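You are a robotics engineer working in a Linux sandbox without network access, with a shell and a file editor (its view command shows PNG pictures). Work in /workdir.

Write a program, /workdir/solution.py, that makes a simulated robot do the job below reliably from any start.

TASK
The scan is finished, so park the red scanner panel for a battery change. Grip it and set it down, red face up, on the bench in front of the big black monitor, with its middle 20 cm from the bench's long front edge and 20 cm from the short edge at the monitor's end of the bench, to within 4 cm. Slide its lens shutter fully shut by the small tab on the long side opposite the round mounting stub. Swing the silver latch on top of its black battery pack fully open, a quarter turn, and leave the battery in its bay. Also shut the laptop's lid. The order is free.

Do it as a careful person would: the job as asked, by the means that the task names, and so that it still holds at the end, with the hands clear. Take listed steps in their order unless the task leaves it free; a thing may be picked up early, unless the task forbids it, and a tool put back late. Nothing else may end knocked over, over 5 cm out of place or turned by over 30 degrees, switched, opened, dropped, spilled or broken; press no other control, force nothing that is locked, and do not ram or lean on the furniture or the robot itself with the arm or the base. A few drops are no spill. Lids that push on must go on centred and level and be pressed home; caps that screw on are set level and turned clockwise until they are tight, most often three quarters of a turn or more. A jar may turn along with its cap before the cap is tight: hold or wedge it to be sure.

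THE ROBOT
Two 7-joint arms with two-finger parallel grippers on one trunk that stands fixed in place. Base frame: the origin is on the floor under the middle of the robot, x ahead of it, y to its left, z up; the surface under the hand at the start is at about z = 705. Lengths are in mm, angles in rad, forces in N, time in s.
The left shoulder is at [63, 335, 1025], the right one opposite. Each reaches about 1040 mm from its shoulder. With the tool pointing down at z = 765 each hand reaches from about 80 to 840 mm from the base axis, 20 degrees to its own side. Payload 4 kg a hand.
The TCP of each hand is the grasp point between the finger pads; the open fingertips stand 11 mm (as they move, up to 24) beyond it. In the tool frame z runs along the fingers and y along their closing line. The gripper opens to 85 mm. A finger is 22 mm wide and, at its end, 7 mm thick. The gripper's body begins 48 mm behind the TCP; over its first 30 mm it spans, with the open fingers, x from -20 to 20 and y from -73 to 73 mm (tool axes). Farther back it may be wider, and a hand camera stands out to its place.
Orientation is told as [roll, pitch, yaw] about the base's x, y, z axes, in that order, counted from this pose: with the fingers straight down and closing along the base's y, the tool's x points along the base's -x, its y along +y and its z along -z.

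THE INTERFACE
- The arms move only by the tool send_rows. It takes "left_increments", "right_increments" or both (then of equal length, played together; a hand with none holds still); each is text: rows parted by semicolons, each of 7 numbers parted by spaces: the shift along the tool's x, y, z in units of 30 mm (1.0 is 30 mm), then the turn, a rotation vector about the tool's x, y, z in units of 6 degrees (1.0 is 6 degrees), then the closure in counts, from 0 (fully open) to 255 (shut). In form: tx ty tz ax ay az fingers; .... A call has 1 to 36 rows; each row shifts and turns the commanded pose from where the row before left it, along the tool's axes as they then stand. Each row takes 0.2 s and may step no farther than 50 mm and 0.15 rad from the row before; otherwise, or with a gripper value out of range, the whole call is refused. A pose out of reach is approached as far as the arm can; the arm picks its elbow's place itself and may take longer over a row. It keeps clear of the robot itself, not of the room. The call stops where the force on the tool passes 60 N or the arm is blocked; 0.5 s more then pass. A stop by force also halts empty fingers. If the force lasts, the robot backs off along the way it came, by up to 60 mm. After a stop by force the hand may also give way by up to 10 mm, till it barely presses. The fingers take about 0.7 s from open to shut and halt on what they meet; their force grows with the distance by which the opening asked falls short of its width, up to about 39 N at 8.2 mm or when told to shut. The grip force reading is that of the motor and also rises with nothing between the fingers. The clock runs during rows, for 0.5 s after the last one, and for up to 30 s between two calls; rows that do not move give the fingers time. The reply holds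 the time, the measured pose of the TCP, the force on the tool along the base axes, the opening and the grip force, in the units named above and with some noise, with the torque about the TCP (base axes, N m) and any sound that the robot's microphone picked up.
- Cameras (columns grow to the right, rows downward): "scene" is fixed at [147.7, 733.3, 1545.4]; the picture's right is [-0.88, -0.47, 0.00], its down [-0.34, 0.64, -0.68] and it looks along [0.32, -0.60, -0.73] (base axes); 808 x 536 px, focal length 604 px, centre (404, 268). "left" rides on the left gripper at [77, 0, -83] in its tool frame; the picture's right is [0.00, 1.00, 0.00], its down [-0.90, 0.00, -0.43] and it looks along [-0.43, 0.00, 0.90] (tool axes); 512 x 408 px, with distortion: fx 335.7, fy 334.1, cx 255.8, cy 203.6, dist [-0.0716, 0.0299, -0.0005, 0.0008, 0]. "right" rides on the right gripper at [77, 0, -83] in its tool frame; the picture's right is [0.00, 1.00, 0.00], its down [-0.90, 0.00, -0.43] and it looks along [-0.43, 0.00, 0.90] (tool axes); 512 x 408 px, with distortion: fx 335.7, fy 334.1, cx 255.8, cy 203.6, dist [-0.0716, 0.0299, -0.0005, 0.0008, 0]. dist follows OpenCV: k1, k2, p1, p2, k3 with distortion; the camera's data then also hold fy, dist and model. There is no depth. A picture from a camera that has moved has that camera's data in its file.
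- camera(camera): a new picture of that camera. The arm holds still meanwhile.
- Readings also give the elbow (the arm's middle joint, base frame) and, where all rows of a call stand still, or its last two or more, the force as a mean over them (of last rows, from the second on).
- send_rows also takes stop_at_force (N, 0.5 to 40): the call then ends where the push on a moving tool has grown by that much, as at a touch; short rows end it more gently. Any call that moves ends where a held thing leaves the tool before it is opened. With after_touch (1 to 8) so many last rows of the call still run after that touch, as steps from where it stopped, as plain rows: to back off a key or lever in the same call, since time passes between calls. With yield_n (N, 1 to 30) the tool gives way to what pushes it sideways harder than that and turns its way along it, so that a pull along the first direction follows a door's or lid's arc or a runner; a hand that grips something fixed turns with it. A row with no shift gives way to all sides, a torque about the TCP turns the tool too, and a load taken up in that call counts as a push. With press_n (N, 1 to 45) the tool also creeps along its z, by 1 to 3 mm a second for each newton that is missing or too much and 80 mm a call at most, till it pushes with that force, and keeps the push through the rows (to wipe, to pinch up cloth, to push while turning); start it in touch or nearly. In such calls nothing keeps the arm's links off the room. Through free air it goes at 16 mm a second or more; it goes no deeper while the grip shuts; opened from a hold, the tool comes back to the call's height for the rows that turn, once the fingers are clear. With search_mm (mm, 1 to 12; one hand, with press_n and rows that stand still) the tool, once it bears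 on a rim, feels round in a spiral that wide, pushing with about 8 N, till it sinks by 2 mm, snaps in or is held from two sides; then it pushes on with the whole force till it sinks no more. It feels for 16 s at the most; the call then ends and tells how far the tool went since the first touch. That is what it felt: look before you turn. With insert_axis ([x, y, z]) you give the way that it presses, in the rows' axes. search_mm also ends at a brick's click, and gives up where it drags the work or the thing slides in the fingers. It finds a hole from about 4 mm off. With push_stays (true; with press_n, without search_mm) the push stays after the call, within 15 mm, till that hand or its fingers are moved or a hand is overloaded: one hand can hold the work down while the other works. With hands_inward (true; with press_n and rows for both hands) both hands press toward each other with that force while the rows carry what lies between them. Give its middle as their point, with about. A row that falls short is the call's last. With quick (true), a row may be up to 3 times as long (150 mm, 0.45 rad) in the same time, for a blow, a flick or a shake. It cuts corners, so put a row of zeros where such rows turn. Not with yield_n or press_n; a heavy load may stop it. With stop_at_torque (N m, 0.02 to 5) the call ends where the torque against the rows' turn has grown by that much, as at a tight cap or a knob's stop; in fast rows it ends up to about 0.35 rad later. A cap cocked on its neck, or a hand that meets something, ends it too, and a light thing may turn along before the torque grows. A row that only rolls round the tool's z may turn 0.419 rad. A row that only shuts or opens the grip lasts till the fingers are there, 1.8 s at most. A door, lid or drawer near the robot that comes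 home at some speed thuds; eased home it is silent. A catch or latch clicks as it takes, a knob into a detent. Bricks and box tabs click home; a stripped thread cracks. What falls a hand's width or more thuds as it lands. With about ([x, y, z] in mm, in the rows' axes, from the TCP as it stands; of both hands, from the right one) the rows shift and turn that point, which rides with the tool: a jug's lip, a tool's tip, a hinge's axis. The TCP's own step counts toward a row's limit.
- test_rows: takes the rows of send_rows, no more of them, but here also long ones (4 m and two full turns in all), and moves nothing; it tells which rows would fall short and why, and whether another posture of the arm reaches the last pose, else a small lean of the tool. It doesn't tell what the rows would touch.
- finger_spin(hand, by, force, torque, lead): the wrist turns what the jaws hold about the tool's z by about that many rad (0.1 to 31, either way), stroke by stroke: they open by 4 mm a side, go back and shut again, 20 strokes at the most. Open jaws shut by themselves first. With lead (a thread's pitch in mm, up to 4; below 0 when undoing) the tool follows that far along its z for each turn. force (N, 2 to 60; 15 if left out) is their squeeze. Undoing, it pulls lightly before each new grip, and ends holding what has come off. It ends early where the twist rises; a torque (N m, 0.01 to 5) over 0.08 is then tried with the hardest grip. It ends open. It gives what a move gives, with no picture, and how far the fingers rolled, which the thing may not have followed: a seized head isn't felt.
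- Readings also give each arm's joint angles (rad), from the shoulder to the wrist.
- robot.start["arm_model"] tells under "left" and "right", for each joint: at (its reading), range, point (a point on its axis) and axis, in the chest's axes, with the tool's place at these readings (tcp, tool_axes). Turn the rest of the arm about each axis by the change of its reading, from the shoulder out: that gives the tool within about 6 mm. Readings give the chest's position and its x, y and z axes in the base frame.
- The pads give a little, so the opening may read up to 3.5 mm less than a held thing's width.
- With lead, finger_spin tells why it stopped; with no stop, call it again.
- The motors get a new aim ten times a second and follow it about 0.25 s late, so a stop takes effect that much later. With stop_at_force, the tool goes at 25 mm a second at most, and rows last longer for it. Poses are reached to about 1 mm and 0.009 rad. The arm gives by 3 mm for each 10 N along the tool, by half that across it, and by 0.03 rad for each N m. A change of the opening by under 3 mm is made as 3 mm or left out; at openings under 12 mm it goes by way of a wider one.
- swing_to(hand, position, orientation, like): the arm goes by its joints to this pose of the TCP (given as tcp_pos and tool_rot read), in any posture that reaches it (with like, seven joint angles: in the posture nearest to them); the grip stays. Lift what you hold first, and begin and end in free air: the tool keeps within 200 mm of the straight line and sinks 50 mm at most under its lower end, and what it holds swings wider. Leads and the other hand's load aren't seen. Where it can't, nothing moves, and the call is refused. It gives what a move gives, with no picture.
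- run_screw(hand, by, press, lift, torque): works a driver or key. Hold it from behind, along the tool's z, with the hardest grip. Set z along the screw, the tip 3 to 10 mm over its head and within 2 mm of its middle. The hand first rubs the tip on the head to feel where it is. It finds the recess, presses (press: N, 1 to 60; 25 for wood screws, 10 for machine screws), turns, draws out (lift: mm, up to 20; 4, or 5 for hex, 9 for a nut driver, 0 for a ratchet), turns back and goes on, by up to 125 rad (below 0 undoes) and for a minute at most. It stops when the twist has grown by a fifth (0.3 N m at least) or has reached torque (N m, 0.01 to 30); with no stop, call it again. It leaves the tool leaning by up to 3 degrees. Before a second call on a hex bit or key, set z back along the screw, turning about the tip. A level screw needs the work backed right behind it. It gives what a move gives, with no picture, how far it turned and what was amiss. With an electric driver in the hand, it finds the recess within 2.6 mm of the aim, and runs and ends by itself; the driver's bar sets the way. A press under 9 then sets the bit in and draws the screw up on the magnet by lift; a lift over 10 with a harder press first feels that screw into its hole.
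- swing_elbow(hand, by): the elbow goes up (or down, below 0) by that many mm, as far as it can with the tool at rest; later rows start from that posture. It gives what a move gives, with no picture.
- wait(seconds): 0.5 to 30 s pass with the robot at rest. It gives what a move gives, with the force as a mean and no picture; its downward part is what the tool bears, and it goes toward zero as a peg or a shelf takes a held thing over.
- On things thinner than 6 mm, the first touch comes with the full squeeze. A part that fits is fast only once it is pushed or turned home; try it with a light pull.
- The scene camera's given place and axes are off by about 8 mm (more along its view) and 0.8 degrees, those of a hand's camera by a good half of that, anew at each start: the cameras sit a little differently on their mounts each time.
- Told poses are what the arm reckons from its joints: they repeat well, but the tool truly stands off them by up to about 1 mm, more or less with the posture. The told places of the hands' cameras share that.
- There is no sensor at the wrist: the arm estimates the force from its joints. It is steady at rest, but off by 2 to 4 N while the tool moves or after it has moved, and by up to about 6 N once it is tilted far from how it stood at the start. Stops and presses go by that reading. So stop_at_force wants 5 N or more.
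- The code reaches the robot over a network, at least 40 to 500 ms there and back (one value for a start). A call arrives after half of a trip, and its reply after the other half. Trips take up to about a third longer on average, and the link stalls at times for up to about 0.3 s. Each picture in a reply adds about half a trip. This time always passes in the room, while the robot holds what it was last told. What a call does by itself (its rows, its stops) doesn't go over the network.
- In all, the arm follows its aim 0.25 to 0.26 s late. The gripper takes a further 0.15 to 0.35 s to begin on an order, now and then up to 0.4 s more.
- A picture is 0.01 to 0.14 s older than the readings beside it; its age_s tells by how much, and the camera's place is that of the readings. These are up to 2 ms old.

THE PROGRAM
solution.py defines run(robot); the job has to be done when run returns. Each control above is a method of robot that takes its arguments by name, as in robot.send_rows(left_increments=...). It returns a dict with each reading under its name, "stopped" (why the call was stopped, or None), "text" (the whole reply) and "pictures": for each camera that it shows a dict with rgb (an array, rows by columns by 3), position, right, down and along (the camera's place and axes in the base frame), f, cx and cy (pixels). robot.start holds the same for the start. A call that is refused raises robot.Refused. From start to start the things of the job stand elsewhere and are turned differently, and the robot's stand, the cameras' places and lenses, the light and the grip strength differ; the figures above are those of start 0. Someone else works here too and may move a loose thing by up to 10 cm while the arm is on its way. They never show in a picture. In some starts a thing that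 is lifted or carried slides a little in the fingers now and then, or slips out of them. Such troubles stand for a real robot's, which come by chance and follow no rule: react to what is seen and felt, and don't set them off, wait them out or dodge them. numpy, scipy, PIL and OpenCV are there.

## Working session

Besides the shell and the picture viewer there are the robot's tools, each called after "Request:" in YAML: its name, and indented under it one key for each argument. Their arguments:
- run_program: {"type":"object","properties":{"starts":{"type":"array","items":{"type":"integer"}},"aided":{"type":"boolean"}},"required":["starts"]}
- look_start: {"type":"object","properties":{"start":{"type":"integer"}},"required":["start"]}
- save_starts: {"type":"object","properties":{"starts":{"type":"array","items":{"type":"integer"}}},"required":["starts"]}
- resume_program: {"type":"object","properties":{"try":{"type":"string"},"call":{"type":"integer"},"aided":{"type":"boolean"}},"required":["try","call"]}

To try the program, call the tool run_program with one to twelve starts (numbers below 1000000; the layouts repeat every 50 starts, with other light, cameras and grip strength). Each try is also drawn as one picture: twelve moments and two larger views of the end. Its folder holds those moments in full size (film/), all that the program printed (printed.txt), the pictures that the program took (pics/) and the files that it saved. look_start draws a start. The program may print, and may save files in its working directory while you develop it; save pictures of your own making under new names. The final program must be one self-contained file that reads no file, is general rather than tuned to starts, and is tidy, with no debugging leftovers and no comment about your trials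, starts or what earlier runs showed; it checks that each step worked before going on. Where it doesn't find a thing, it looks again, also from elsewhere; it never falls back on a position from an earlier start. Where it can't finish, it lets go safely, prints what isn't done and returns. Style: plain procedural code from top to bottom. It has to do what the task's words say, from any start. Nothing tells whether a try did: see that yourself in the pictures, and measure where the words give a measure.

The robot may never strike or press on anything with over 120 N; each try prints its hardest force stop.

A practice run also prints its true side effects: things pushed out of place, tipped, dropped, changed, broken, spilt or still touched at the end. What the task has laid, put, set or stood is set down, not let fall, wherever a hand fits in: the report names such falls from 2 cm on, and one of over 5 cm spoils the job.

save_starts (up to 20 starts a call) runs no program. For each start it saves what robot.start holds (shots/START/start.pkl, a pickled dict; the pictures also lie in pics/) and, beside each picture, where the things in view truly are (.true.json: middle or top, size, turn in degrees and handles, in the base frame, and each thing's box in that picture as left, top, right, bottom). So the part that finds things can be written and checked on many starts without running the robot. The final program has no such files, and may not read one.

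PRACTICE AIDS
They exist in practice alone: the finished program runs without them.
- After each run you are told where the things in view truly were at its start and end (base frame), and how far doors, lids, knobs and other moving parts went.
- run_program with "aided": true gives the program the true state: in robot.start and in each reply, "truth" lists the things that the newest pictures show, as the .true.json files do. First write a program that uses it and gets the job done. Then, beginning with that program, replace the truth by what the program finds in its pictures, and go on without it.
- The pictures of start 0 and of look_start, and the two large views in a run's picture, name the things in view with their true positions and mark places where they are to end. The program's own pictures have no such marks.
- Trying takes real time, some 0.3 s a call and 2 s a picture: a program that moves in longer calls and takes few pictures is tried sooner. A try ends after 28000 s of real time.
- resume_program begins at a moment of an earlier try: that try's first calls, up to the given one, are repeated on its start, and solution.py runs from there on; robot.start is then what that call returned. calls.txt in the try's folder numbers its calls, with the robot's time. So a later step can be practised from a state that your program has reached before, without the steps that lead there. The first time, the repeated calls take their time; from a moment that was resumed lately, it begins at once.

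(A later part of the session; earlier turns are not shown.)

View /workdir/runs/015_start27/film.png

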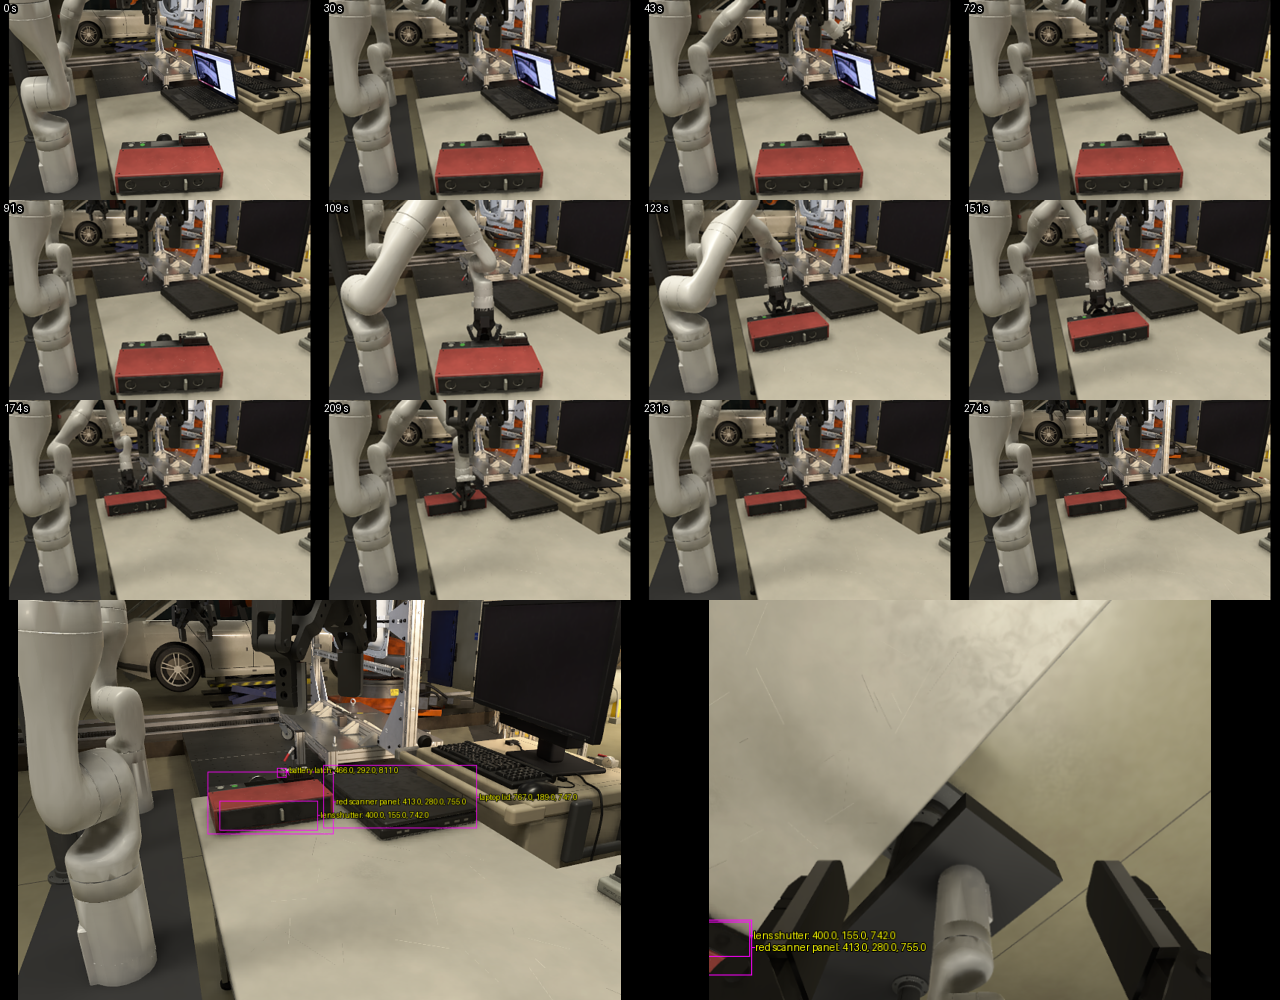

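Request:
run_program:
  starts: [30,31,32,33,34,35,36,37,38,39]

```text
start 30: the program ran to its end; ended at 219 s after 86 calls; force stops 0; side effects: none; picture: runs/016_start30/film.png
truly, at the start (base frame, mm): red scanner panel middle [395.0, -251.0, 755.0], turned 6.0 degrees; bench space in front of the monitor top [420.0, 330.0, 705.0], turned -90.0 degrees; lens shutter middle [517.0, -217.0, 742.0], slid to 34.0 (shut 0.0, open 34.0); battery latch middle [341.0, -171.0, 811.0], turned to 0.0 degrees (shut 0.0, open 90.0); laptop lid middle [870.0, 243.0, 877.0], turned to 75.0 degrees (shut 0.0, open 110.0); battery pack middle [339.0, -152.0, 789.0], turned 6.0 degrees; scanner scan key middle [364.0, -337.0, 775.0], slid to -0.0 (shut 0.0, open 2.0)
truly, at the end (base frame, mm): red scanner panel middle [418.0, 330.0, 755.0], turned -90.0 degrees; lens shutter middle [404.0, 205.0, 742.0], slid to 0.0 (shut 0.0, open 34.0); battery latch middle [470.0, 342.0, 811.0], turned to 90.0 degrees (shut 0.0, open 90.0); laptop lid middle [767.0, 239.0, 747.0], turned to -0.0 degrees (shut 0.0, open 110.0)
truly, parts that move: lens shutter slides from 0 (shut) to 34 (open) mm: 34 at the start, -0 to 34 on the way, 0 at the end; battery latch turns from 0 (shut) to 90 (open) degrees: 0 at the start, 0 to 90 on the way, 90 at the end; laptop lid turns from 0 (shut) to 110 (open) degrees: 75 at the start, -0 to 75 on the way, -0 at the end; scanner scan key slides from 0 (shut) to 2 (open) mm: -0 at the start, -0 to -0 on the way, -0 at the end; laptop space key slides from 0 (shut) to 2 (open) mm: -0 at the start, -0 to -0 on the way, -0 at the end; laptop enter key slides from 0 (shut) to 2 (open) mm: -0 at the start, -0 to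 -0 on the way, -0 at the end; laptop escape key slides from 0 (shut) to 2 (open) mm: -0 at the start, -0 to -0 on the way, -0 at the end; laptop power key slides from 0 (shut) to 2 (open) mm: -0 at the start, -0 to -0 on the way, -0 at the end
All done.

start 31: the program ran to its end; ended at 285 s after 109 calls; force stops 0; side effects: none; picture: runs/016_start31/film.png
truly, at the start (base frame, mm): red scanner panel middle [450.0, -292.0, 755.0], turned -167.0 degrees; bench space in front of the monitor top [420.0, 280.0, 705.0], turned -90.0 degrees; lens shutter middle [332.0, -341.0, 742.0], slid to 34.0 (shut 0.0, open 34.0); battery latch middle [512.0, -365.0, 811.0], turned to 0.0 degrees (shut 0.0, open 90.0); laptop lid middle [870.0, 193.0, 877.0], turned to 75.0 degrees (shut 0.0, open 110.0); scanner scan key middle [469.0, -203.0, 775.0], slid to -0.0 (shut 0.0, open 2.0); scanner power key middle [460.0, -164.0, 775.0], slid to -0.0 (shut 0.0, open 2.0); battery pack middle [517.0, -384.0, 789.0], turned -167.0 degrees
truly, at the end (base frame, mm): red scanner panel middle [411.0, 272.0, 755.0], turned -91.0 degrees; lens shutter middle [395.0, 147.0, 742.0], slid to 0.0 (shut 0.0, open 34.0); battery latch middle [463.0, 283.0, 811.0], turned to 90.0 degrees (shut 0.0, open 90.0); laptop lid middle [767.0, 189.0, 747.0], turned to -0.0 degrees (shut 0.0, open 110.0)
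truly, parts that move: lens shutter slides from 0 (shut) to 34 (open) mm: 34 at the start, -0 to 34 on the way, 0 at the end; battery latch turns from 0 (shut) to 90 (open) degrees: 0 at the start, 0 to 90 on the way, 90 at the end; laptop lid turns from 0 (shut) to 110 (open) degrees: 75 at the start, -0 to 75 on the way, -0 at the end; scanner scan key slides from 0 (shut) to 2 (open) mm: -0 at the start, -0 to -0 on the way, -0 at the end; scanner power key slides from 0 (shut) to 2 (open) mm: -0 at the start, -0 to -0 on the way, -0 at the end; laptop space key slides from 0 (shut) to 2 (open) mm: -0 at the start, -0 to -0 on the way, -0 at the end; laptop enter key slides from 0 (shut) to 2 (open) mm: -0 at the start, -0 to -0 on the way, -0 at the end; laptop escape key slides from 0 (shut) to 2 (open) mm: -0 at the start, -0 to -0 on the way, -0 at the end
All done.

start 32: the program ran to its end; ended at 243 s after 88 calls; force stops 0; side effects: none; picture: runs/016_start32/film.png
truly, at the start (base frame, mm): red scanner panel middle [431.0, -142.0, 755.0], turned -92.0 degrees; bench space in front of the monitor top [470.0, 330.0, 705.0], turned -90.0 degrees; lens shutter middle [447.0, -268.0, 742.0], slid to 34.0 (shut 0.0, open 34.0); battery latch middle [517.0, -100.0, 811.0], turned to 0.0 degrees (shut 0.0, open 90.0); laptop lid middle [920.0, 243.0, 877.0], turned to 75.0 degrees (shut 0.0, open 110.0); scanner scan key middle [350.0, -99.0, 775.0], slid to -0.0 (shut 0.0, open 2.0); scanner power key middle [310.0, -98.0, 775.0], slid to -0.0 (shut 0.0, open 2.0); battery pack middle [537.0, -101.0, 789.0], turned -92.0 degrees
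truly, at the end (base frame, mm): red scanner panel middle [466.0, 333.0, 755.0], turned -91.0 degrees; lens shutter middle [451.0, 208.0, 742.0], slid to 0.0 (shut 0.0, open 34.0); battery latch middle [518.0, 345.0, 811.0], turned to 90.0 degrees (shut 0.0, open 90.0); laptop lid middle [817.0, 239.0, 747.0], turned to -0.0 degrees (shut 0.0, open 110.0)
truly, parts that move: lens shutter slides from 0 (shut) to 34 (open) mm: 34 at the start, -0 to 34 on the way, 0 at the end; battery latch turns from 0 (shut) to 90 (open) degrees: 0 at the start, 0 to 90 on the way, 90 at the end; laptop lid turns from 0 (shut) to 110 (open) degrees: 75 at the start, -0 to 75 on the way, -0 at the end; scanner scan key slides from 0 (shut) to 2 (open) mm: -0 at the start, -0 to -0 on the way, -0 at the end; scanner power key slides from 0 (shut) to 2 (open) mm: -0 at the start, -0 to -0 on the way, -0 at the end; laptop space key slides from 0 (shut) to 2 (open) mm: -0 at the start, -0 to -0 on the way, -0 at the end; laptop enter key slides from 0 (shut) to 2 (open) mm: -0 at the start, -0 to -0 on the way, -0 at the end; laptop escape key slides from 0 (shut) to 2 (open) mm: -0 at the start, -0 to -0 on the way, -0 at the end
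All done.

start 33: the program ran to its end; ended at 229 s after 88 calls; force stops 0; side effects: none; picture: runs/016_start33/film.png
truly, at the start (base frame, mm): red scanner panel middle [370.0, 22.0, 755.0], turned -77.0 degrees; bench space in front of the monitor top [420.0, 330.0, 705.0], turned -90.0 degrees; lens shutter middle [419.0, -96.0, 742.0], slid to 34.0 (shut 0.0, open 34.0); battery latch middle [443.0, 84.0, 811.0], turned to 0.0 degrees (shut 0.0, open 90.0); laptop lid middle [870.0, 243.0, 877.0], turned to 75.0 degrees (shut 0.0, open 110.0)
truly, at the end (base frame, mm): red scanner panel middle [418.0, 329.0, 755.0], turned -90.0 degrees; lens shutter middle [404.0, 203.0, 742.0], slid to 0.0 (shut 0.0, open 34.0); battery latch middle [470.0, 341.0, 811.0], turned to 90.0 degrees (shut 0.0, open 90.0); laptop lid middle [767.0, 239.0, 747.0], turned to -0.0 degrees (shut 0.0, open 110.0)
truly, parts that move: lens shutter slides from 0 (shut) to 34 (open) mm: 34 at the start, -0 to 34 on the way, 0 at the end; battery latch turns from 0 (shut) to 90 (open) degrees: 0 at the start, 0 to 90 on the way, 90 at the end; laptop lid turns from 0 (shut) to 110 (open) degrees: 75 at the start, -0 to 75 on the way, -0 at the end; laptop space key slides from 0 (shut) to 2 (open) mm: -0 at the start, -0 to -0 on the way, -0 at the end; laptop enter key slides from 0 (shut) to 2 (open) mm: -0 at the start, -0 to -0 on the way, -0 at the end; laptop escape key slides from 0 (shut) to 2 (open) mm: -0 at the start, -0 to -0 on the way, -0 at the end; laptop power key slides from 0 (shut) to 2 (open) mm: -0 at the start, -0 to -0 on the way, -0 at the end; monitor power key slides from 0 (shut) to 2 (open) mm: -0 at the start, -0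 to -0 on the way, -0 at the end
All done.

start 34: the program ran to its end; ended at 285 s after 109 calls; force stops 0; side effects: none; picture: runs/016_start34/film.png
truly, at the start (base frame, mm): red scanner panel middle [432.0, -430.0, 755.0], turned 13.0 degrees; bench space in front of the monitor top [470.0, 280.0, 705.0], turned -90.0 degrees; lens shutter middle [550.0, -383.0, 742.0], slid to 34.0 (shut 0.0, open 34.0); battery latch middle [370.0, -357.0, 811.0], turned to 0.0 degrees (shut 0.0, open 90.0); laptop lid middle [920.0, 194.0, 877.0], turned to 75.0 degrees (shut 0.0, open 110.0); battery pack middle [366.0, -338.0, 789.0], turned 13.0 degrees
truly, at the end (base frame, mm): red scanner panel middle [467.0, 247.0, 755.0], turned 90.0 degrees; lens shutter middle [481.0, 373.0, 742.0], slid to 0.0 (shut 0.0, open 34.0); battery latch middle [415.0, 235.0, 811.0], turned to 90.0 degrees (shut 0.0, open 90.0); laptop lid middle [817.0, 189.0, 747.0], turned to -0.0 degrees (shut 0.0, open 110.0)
truly, parts that move: lens shutter slides from 0 (shut) to 34 (open) mm: 34 at the start, -0 to 34 on the way, 0 at the end; battery latch turns from 0 (shut) to 90 (open) degrees: 0 at the start, 0 to 90 on the way, 90 at the end; laptop lid turns from 0 (shut) to 110 (open) degrees: 75 at the start, -0 to 75 on the way, -0 at the end; scanner power key slides from 0 (shut) to 2 (open) mm: -0 at the start, -0 to -0 on the way, -0 at the end; scanner scan key slides from 0 (shut) to 2 (open) mm: -0 at the start, -0 to -0 on the way, -0 at the end; laptop space key slides from 0 (shut) to 2 (open) mm: -0 at the start, -0 to -0 on the way, -0 at the end; laptop enter key slides from 0 (shut) to 2 (open) mm: -0 at the start, -0 to -0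 on the way, -0 at the end; laptop escape key slides from 0 (shut) to 2 (open) mm: -0 at the start, -0 to -0 on the way, -0 at the end
All done.

start 35: the program ran to its end; ended at 290 s after 109 calls; force stops 0; side effects: none; picture: runs/016_start35/film.png
truly, at the start (base frame, mm): red scanner panel middle [439.0, -135.0, 755.0], turned -166.0 degrees; bench space in front of the monitor top [420.0, 230.0, 705.0], turned -90.0 degrees; lens shutter middle [322.0, -185.0, 742.0], slid to 34.0 (shut 0.0, open 34.0); battery latch middle [502.0, -207.0, 811.0], turned to 0.0 degrees (shut 0.0, open 90.0); laptop lid middle [870.0, 144.0, 877.0], turned to 75.0 degrees (shut 0.0, open 110.0); battery pack middle [507.0, -226.0, 789.0], turned -166.0 degrees; scanner scan key middle [457.0, -46.0, 775.0], slid to -0.0 (shut 0.0, open 2.0); scanner power key middle [448.0, -7.0, 775.0], slid to -0.0 (shut 0.0, open 2.0)
truly, at the end (base frame, mm): red scanner panel middle [412.0, 225.0, 755.0], turned -89.0 degrees; lens shutter middle [400.0, 100.0, 742.0], slid to 0.0 (shut 0.0, open 34.0); battery latch middle [465.0, 238.0, 811.0], turned to 90.0 degrees (shut 0.0, open 90.0); laptop lid middle [767.0, 139.0, 747.0], turned to -0.0 degrees (shut 0.0, open 110.0)
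truly, parts that move: lens shutter slides from 0 (shut) to 34 (open) mm: 34 at the start, -0 to 34 on the way, 0 at the end; battery latch turns from 0 (shut) to 90 (open) degrees: 0 at the start, 0 to 90 on the way, 90 at the end; laptop lid turns from 0 (shut) to 110 (open) degrees: 75 at the start, -0 to 75 on the way, -0 at the end; scanner scan key slides from 0 (shut) to 2 (open) mm: -0 at the start, -0 to -0 on the way, -0 at the end; scanner power key slides from 0 (shut) to 2 (open) mm: -0 at the start, -0 to -0 on the way, -0 at the end; laptop space key slides from 0 (shut) to 2 (open) mm: -0 at the start, -0 to -0 on the way, -0 at the end; laptop enter key slides from 0 (shut) to 2 (open) mm: -0 at the start, -0 to -0 on the way, -0 at the end; laptop escape key slides from 0 (shut) to 2 (open) mm: -0 at the start, -0 to -0 on the way, -0 at the end
All done.

start 36: the program ran to its end; ended at 300 s after 122 calls; force stops 0; side effects: none; picture: runs/016_start36/film.png
truly, at the start (base frame, mm): red scanner panel middle [413.0, -202.0, 755.0], turned -107.0 degrees; bench space in front of the monitor top [420.0, 280.0, 705.0], turned -90.0 degrees; lens shutter middle [396.0, -328.0, 742.0], slid to 34.0 (shut 0.0, open 34.0); battery latch middle [507.0, -184.0, 811.0], turned to 0.0 degrees (shut 0.0, open 90.0); laptop lid middle [870.0, 193.0, 877.0], turned to 75.0 degrees (shut 0.0, open 110.0); battery pack middle [526.0, -190.0, 789.0], turned -107.0 degrees; scanner scan key middle [346.0, -140.0, 775.0], slid to -0.0 (shut 0.0, open 2.0); scanner power key middle [307.0, -129.0, 775.0], slid to -0.0 (shut 0.0, open 2.0)
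truly, at the end (base frame, mm): red scanner panel middle [415.0, 272.0, 755.0], turned -90.0 degrees; lens shutter middle [401.0, 147.0, 742.0], slid to 0.0 (shut 0.0, open 34.0); battery latch middle [467.0, 284.0, 811.0], turned to 90.0 degrees (shut 0.0, open 90.0); laptop lid middle [767.0, 189.0, 747.0], turned to -0.0 degrees (shut 0.0, open 110.0)
truly, parts that move: lens shutter slides from 0 (shut) to 34 (open) mm: 34 at the start, -0 to 34 on the way, 0 at the end; battery latch turns from 0 (shut) to 90 (open) degrees: 0 at the start, 0 to 90 on the way, 90 at the end; laptop lid turns from 0 (shut) to 110 (open) degrees: 75 at the start, -0 to 75 on the way, -0 at the end; scanner scan key slides from 0 (shut) to 2 (open) mm: -0 at the start, -0 to -0 on the way, -0 at the end; scanner power key slides from 0 (shut) to 2 (open) mm: -0 at the start, -0 to -0 on the way, -0 at the end; laptop space key slides from 0 (shut) to 2 (open) mm: -0 at the start, -0 to -0 on the way, -0 at the end; laptop enter key slides from 0 (shut) to 2 (open) mm: -0 at the start, -0 to -0 on the way, -0 at the end; laptop escape key slides from 0 (shut) to 2 (open) mm: -0 at the start, -0 to -0 on the way, -0 at the end
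park_panel: the panel does not hang in the fingers
All done.

start 37: the program ran to its end; ended at 231 s after 88 calls; force stops 0; side effects: none; picture: runs/016_start37/film.png
truly, at the start (base frame, mm): red scanner panel middle [434.0, 6.0, 755.0], turned 176.0 degrees; bench space in front of the monitor top [470.0, 330.0, 705.0], turned -90.0 degrees; lens shutter middle [308.0, -6.0, 742.0], slid to 34.0 (shut 0.0, open 34.0); battery latch middle [473.0, -82.0, 811.0], turned to 0.0 degrees (shut 0.0, open 90.0); laptop lid middle [920.0, 243.0, 877.0], turned to 75.0 degrees (shut 0.0, open 110.0); battery pack middle [472.0, -102.0, 789.0], turned 176.0 degrees
truly, at the end (base frame, mm): red scanner panel middle [468.0, 295.0, 755.0], turned 91.0 degrees; lens shutter middle [480.0, 420.0, 742.0], slid to 0.0 (shut 0.0, open 34.0); battery latch middle [416.0, 282.0, 811.0], turned to 90.0 degrees (shut 0.0, open 90.0); laptop lid middle [817.0, 239.0, 747.0], turned to -0.0 degrees (shut 0.0, open 110.0)
truly, parts that move: lens shutter slides from 0 (shut) to 34 (open) mm: 34 at the start, -0 to 34 on the way, 0 at the end; battery latch turns from 0 (shut) to 90 (open) degrees: 0 at the start, 0 to 90 on the way, 90 at the end; laptop lid turns from 0 (shut) to 110 (open) degrees: 75 at the start, -0 to 75 on the way, -0 at the end; scanner power key slides from 0 (shut) to 2 (open) mm: -0 at the start, -0 to -0 on the way, -0 at the end; scanner scan key slides from 0 (shut) to 2 (open) mm: -0 at the start, -0 to -0 on the way, -0 at the end; laptop space key slides from 0 (shut) to 2 (open) mm: -0 at the start, -0 to -0 on the way, -0 at the end; laptop enter key slides from 0 (shut) to 2 (open) mm: -0 at the start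, -0 to -0 on the way, -0 at the end; laptop escape key slides from 0 (shut) to 2 (open) mm: -0 at the start, -0 to -0 on the way, -0 at the end
All done.

start 38: the program ran to its end; ended at 292 s after 109 calls; force stops 0; side effects: none; picture: runs/016_start38/film.png
truly, at the start (base frame, mm): red scanner panel middle [442.0, -162.0, 755.0], turned -168.0 degrees; bench space in front of the monitor top [420.0, 330.0, 705.0], turned -90.0 degrees; lens shutter middle [324.0, -209.0, 742.0], slid to 34.0 (shut 0.0, open 34.0); battery latch middle [503.0, -235.0, 811.0], turned to 0.0 degrees (shut 0.0, open 90.0); laptop lid middle [870.0, 243.0, 877.0], turned to 75.0 degrees (shut 0.0, open 110.0); battery pack middle [508.0, -255.0, 789.0], turned -168.0 degrees; scanner scan key middle [463.0, -73.0, 775.0], slid to -0.0 (shut 0.0, open 2.0); scanner power key middle [454.0, -34.0, 775.0], slid to -0.0 (shut 0.0, open 2.0)
truly, at the end (base frame, mm): red scanner panel middle [414.0, 326.0, 755.0], turned -92.0 degrees; lens shutter middle [397.0, 200.0, 742.0], slid to 0.0 (shut 0.0, open 34.0); battery latch middle [467.0, 336.0, 811.0], turned to 90.0 degrees (shut 0.0, open 90.0); laptop lid middle [767.0, 239.0, 747.0], turned to -0.0 degrees (shut 0.0, open 110.0)
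truly, parts that move: lens shutter slides from 0 (shut) to 34 (open) mm: 34 at the start, -0 to 34 on the way, 0 at the end; battery latch turns from 0 (shut) to 90 (open) degrees: 0 at the start, 0 to 90 on the way, 90 at the end; laptop lid turns from 0 (shut) to 110 (open) degrees: 75 at the start, -0 to 75 on the way, -0 at the end; scanner scan key slides from 0 (shut) to 2 (open) mm: -0 at the start, -0 to -0 on the way, -0 at the end; scanner power key slides from 0 (shut) to 2 (open) mm: -0 at the start, -0 to -0 on the way, -0 at the end; laptop space key slides from 0 (shut) to 2 (open) mm: -0 at the start, -0 to -0 on the way, -0 at the end; laptop enter key slides from 0 (shut) to 2 (open) mm: -0 at the start, -0 to -0 on the way, -0 at the end; laptop escape key slides from 0 (shut) to 2 (open) mm: -0 at the start, -0 to -0 on the way, -0 at the end
All done.

start 39: the program ran to its end; ended at 226 s after 88 calls; force stops 0; side effects: none; picture: runs/016_start39/film.png
truly, at the start (base frame, mm): red scanner panel middle [393.0, -219.0, 755.0], turned -12.0 degrees; bench space in front of the monitor top [420.0, 280.0, 705.0], turned -90.0 degrees; lens shutter middle [520.0, -225.0, 742.0], slid to 34.0 (shut 0.0, open 34.0); battery latch middle [368.0, -126.0, 811.0], turned to 0.0 degrees (shut 0.0, open 90.0); laptop lid middle [870.0, 194.0, 877.0], turned to 75.0 degrees (shut 0.0, open 110.0); battery pack middle [372.0, -107.0, 789.0], turned -12.0 degrees; scanner scan key middle [337.0, -290.0, 775.0], slid to -0.0 (shut 0.0, open 2.0)
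truly, at the end (base frame, mm): red scanner panel middle [417.0, 277.0, 755.0], turned -92.0 degrees; lens shutter middle [400.0, 152.0, 742.0], slid to 0.0 (shut 0.0, open 34.0); battery latch middle [470.0, 288.0, 811.0], turned to 90.0 degrees (shut 0.0, open 90.0); laptop lid middle [767.0, 189.0, 747.0], turned to -0.0 degrees (shut 0.0, open 110.0)
truly, parts that move: lens shutter slides from 0 (shut) to 34 (open) mm: 34 at the start, -0 to 34 on the way, 0 at the end; battery latch turns from 0 (shut) to 90 (open) degrees: 0 at the start, 0 to 90 on the way, 90 at the end; laptop lid turns from 0 (shut) to 110 (open) degrees: 75 at the start, -0 to 75 on the way, -0 at the end; scanner scan key slides from 0 (shut) to 2 (open) mm: -0 at the start, -0 to -0 on the way, -0 at the end; laptop space key slides from 0 (shut) to 2 (open) mm: -0 at the start, -0 to -0 on the way, -0 at the end; laptop enter key slides from 0 (shut) to 2 (open) mm: -0 at the start, -0 to -0 on the way, -0 at the end; laptop escape key slides from 0 (shut) to 2 (open) mm: -0 at the start, -0 to -0 on the way, -0 at the end; keyboard enter key slides from 0 (shut) to 2 (open) mm: -0 at the start, -0 to -0 on the way, -0 at the end
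All done.
```

View /workdir/runs/016_start36/film.png

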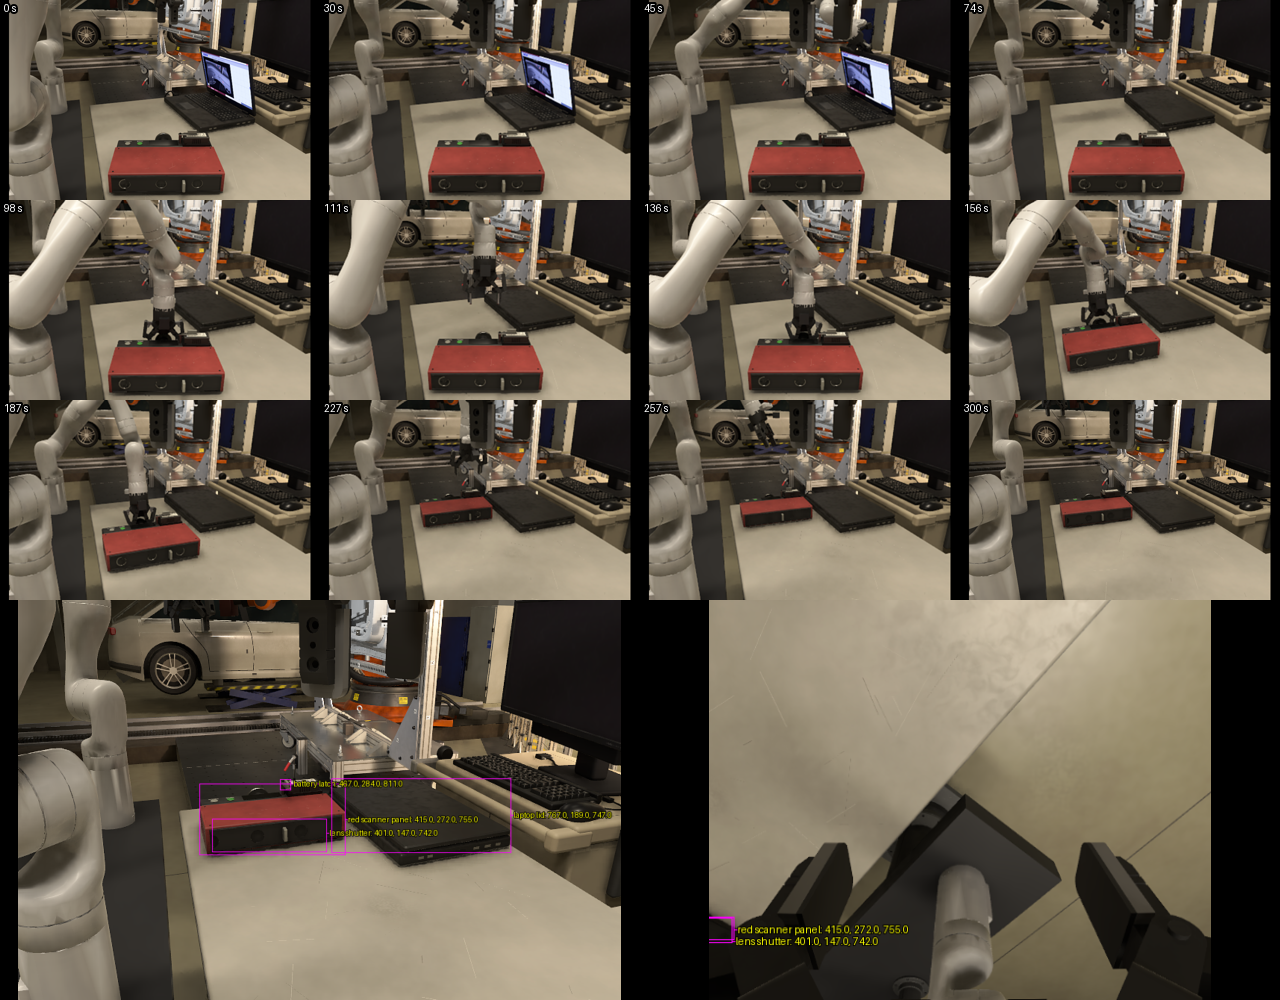

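```bash
cd /workdir/runs/016_start36; ls pics | tail -8; sed -n 28,62p calls.txt | cut -c1-220
```

```text
141_left.json
141_left.png
143_left.json
143_left.png
147_left.json
147_left.png
149_left.json
149_left.png
28 96.1 s send_rows
29 98.5 s send_rows
30 100.4 s send_rows
31 102.2 s send_rows
32 104.0 s send_rows
33 106.1 s send_rows
34 106.8 s send_rows
35 109.2 s send_rows
36 111.2 s send_rows
37 113.9 s swing_to
38 114.0 s camera
39 118.7 s swing_to
40 118.8 s test_rows
41 118.8 s camera
42 124.8 s send_rows
43 128.6 s send_rows
44 130.9 s send_rows
45 132.9 s send_rows
46 134.7 s send_rows
47 136.5 s send_rows
48 138.4 s send_rows
49 141.6 s send_rows
50 143.2 s send_rows
51 145.5 s send_rows
52 147.2 s send_rows
53 151.4 s send_rows
54 155.8 s send_rows
55 158.3 s send_rows
56 161.2 s swing_to
57 161.3 s camera
58 167.8 s swing_to
59 174.7 s swing_to
60 174.8 s test_rows
61 174.9 s camera
62 177.3 s send_rows
```

```bash
cd /workdir/runs; python3 - <<'EOF'
import glob,cv2,numpy as np
ims=[]
for d in sorted(glob.glob('016_*')):
    f=sorted(glob.glob(d+'/pics/*.png'))[-1]
    im=cv2.imread(f)[40:370,80:440].copy(); cv2.putText(im,d[-2:],(5,25),0,0.9,(0,255,255),2); ims.append(im)
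cv2.imwrite('/tmp/a.png',np.vstack([np.hstack(ims[:5]),np.hstack(ims[5:])]))
EOF
```

```text
(no output)
```

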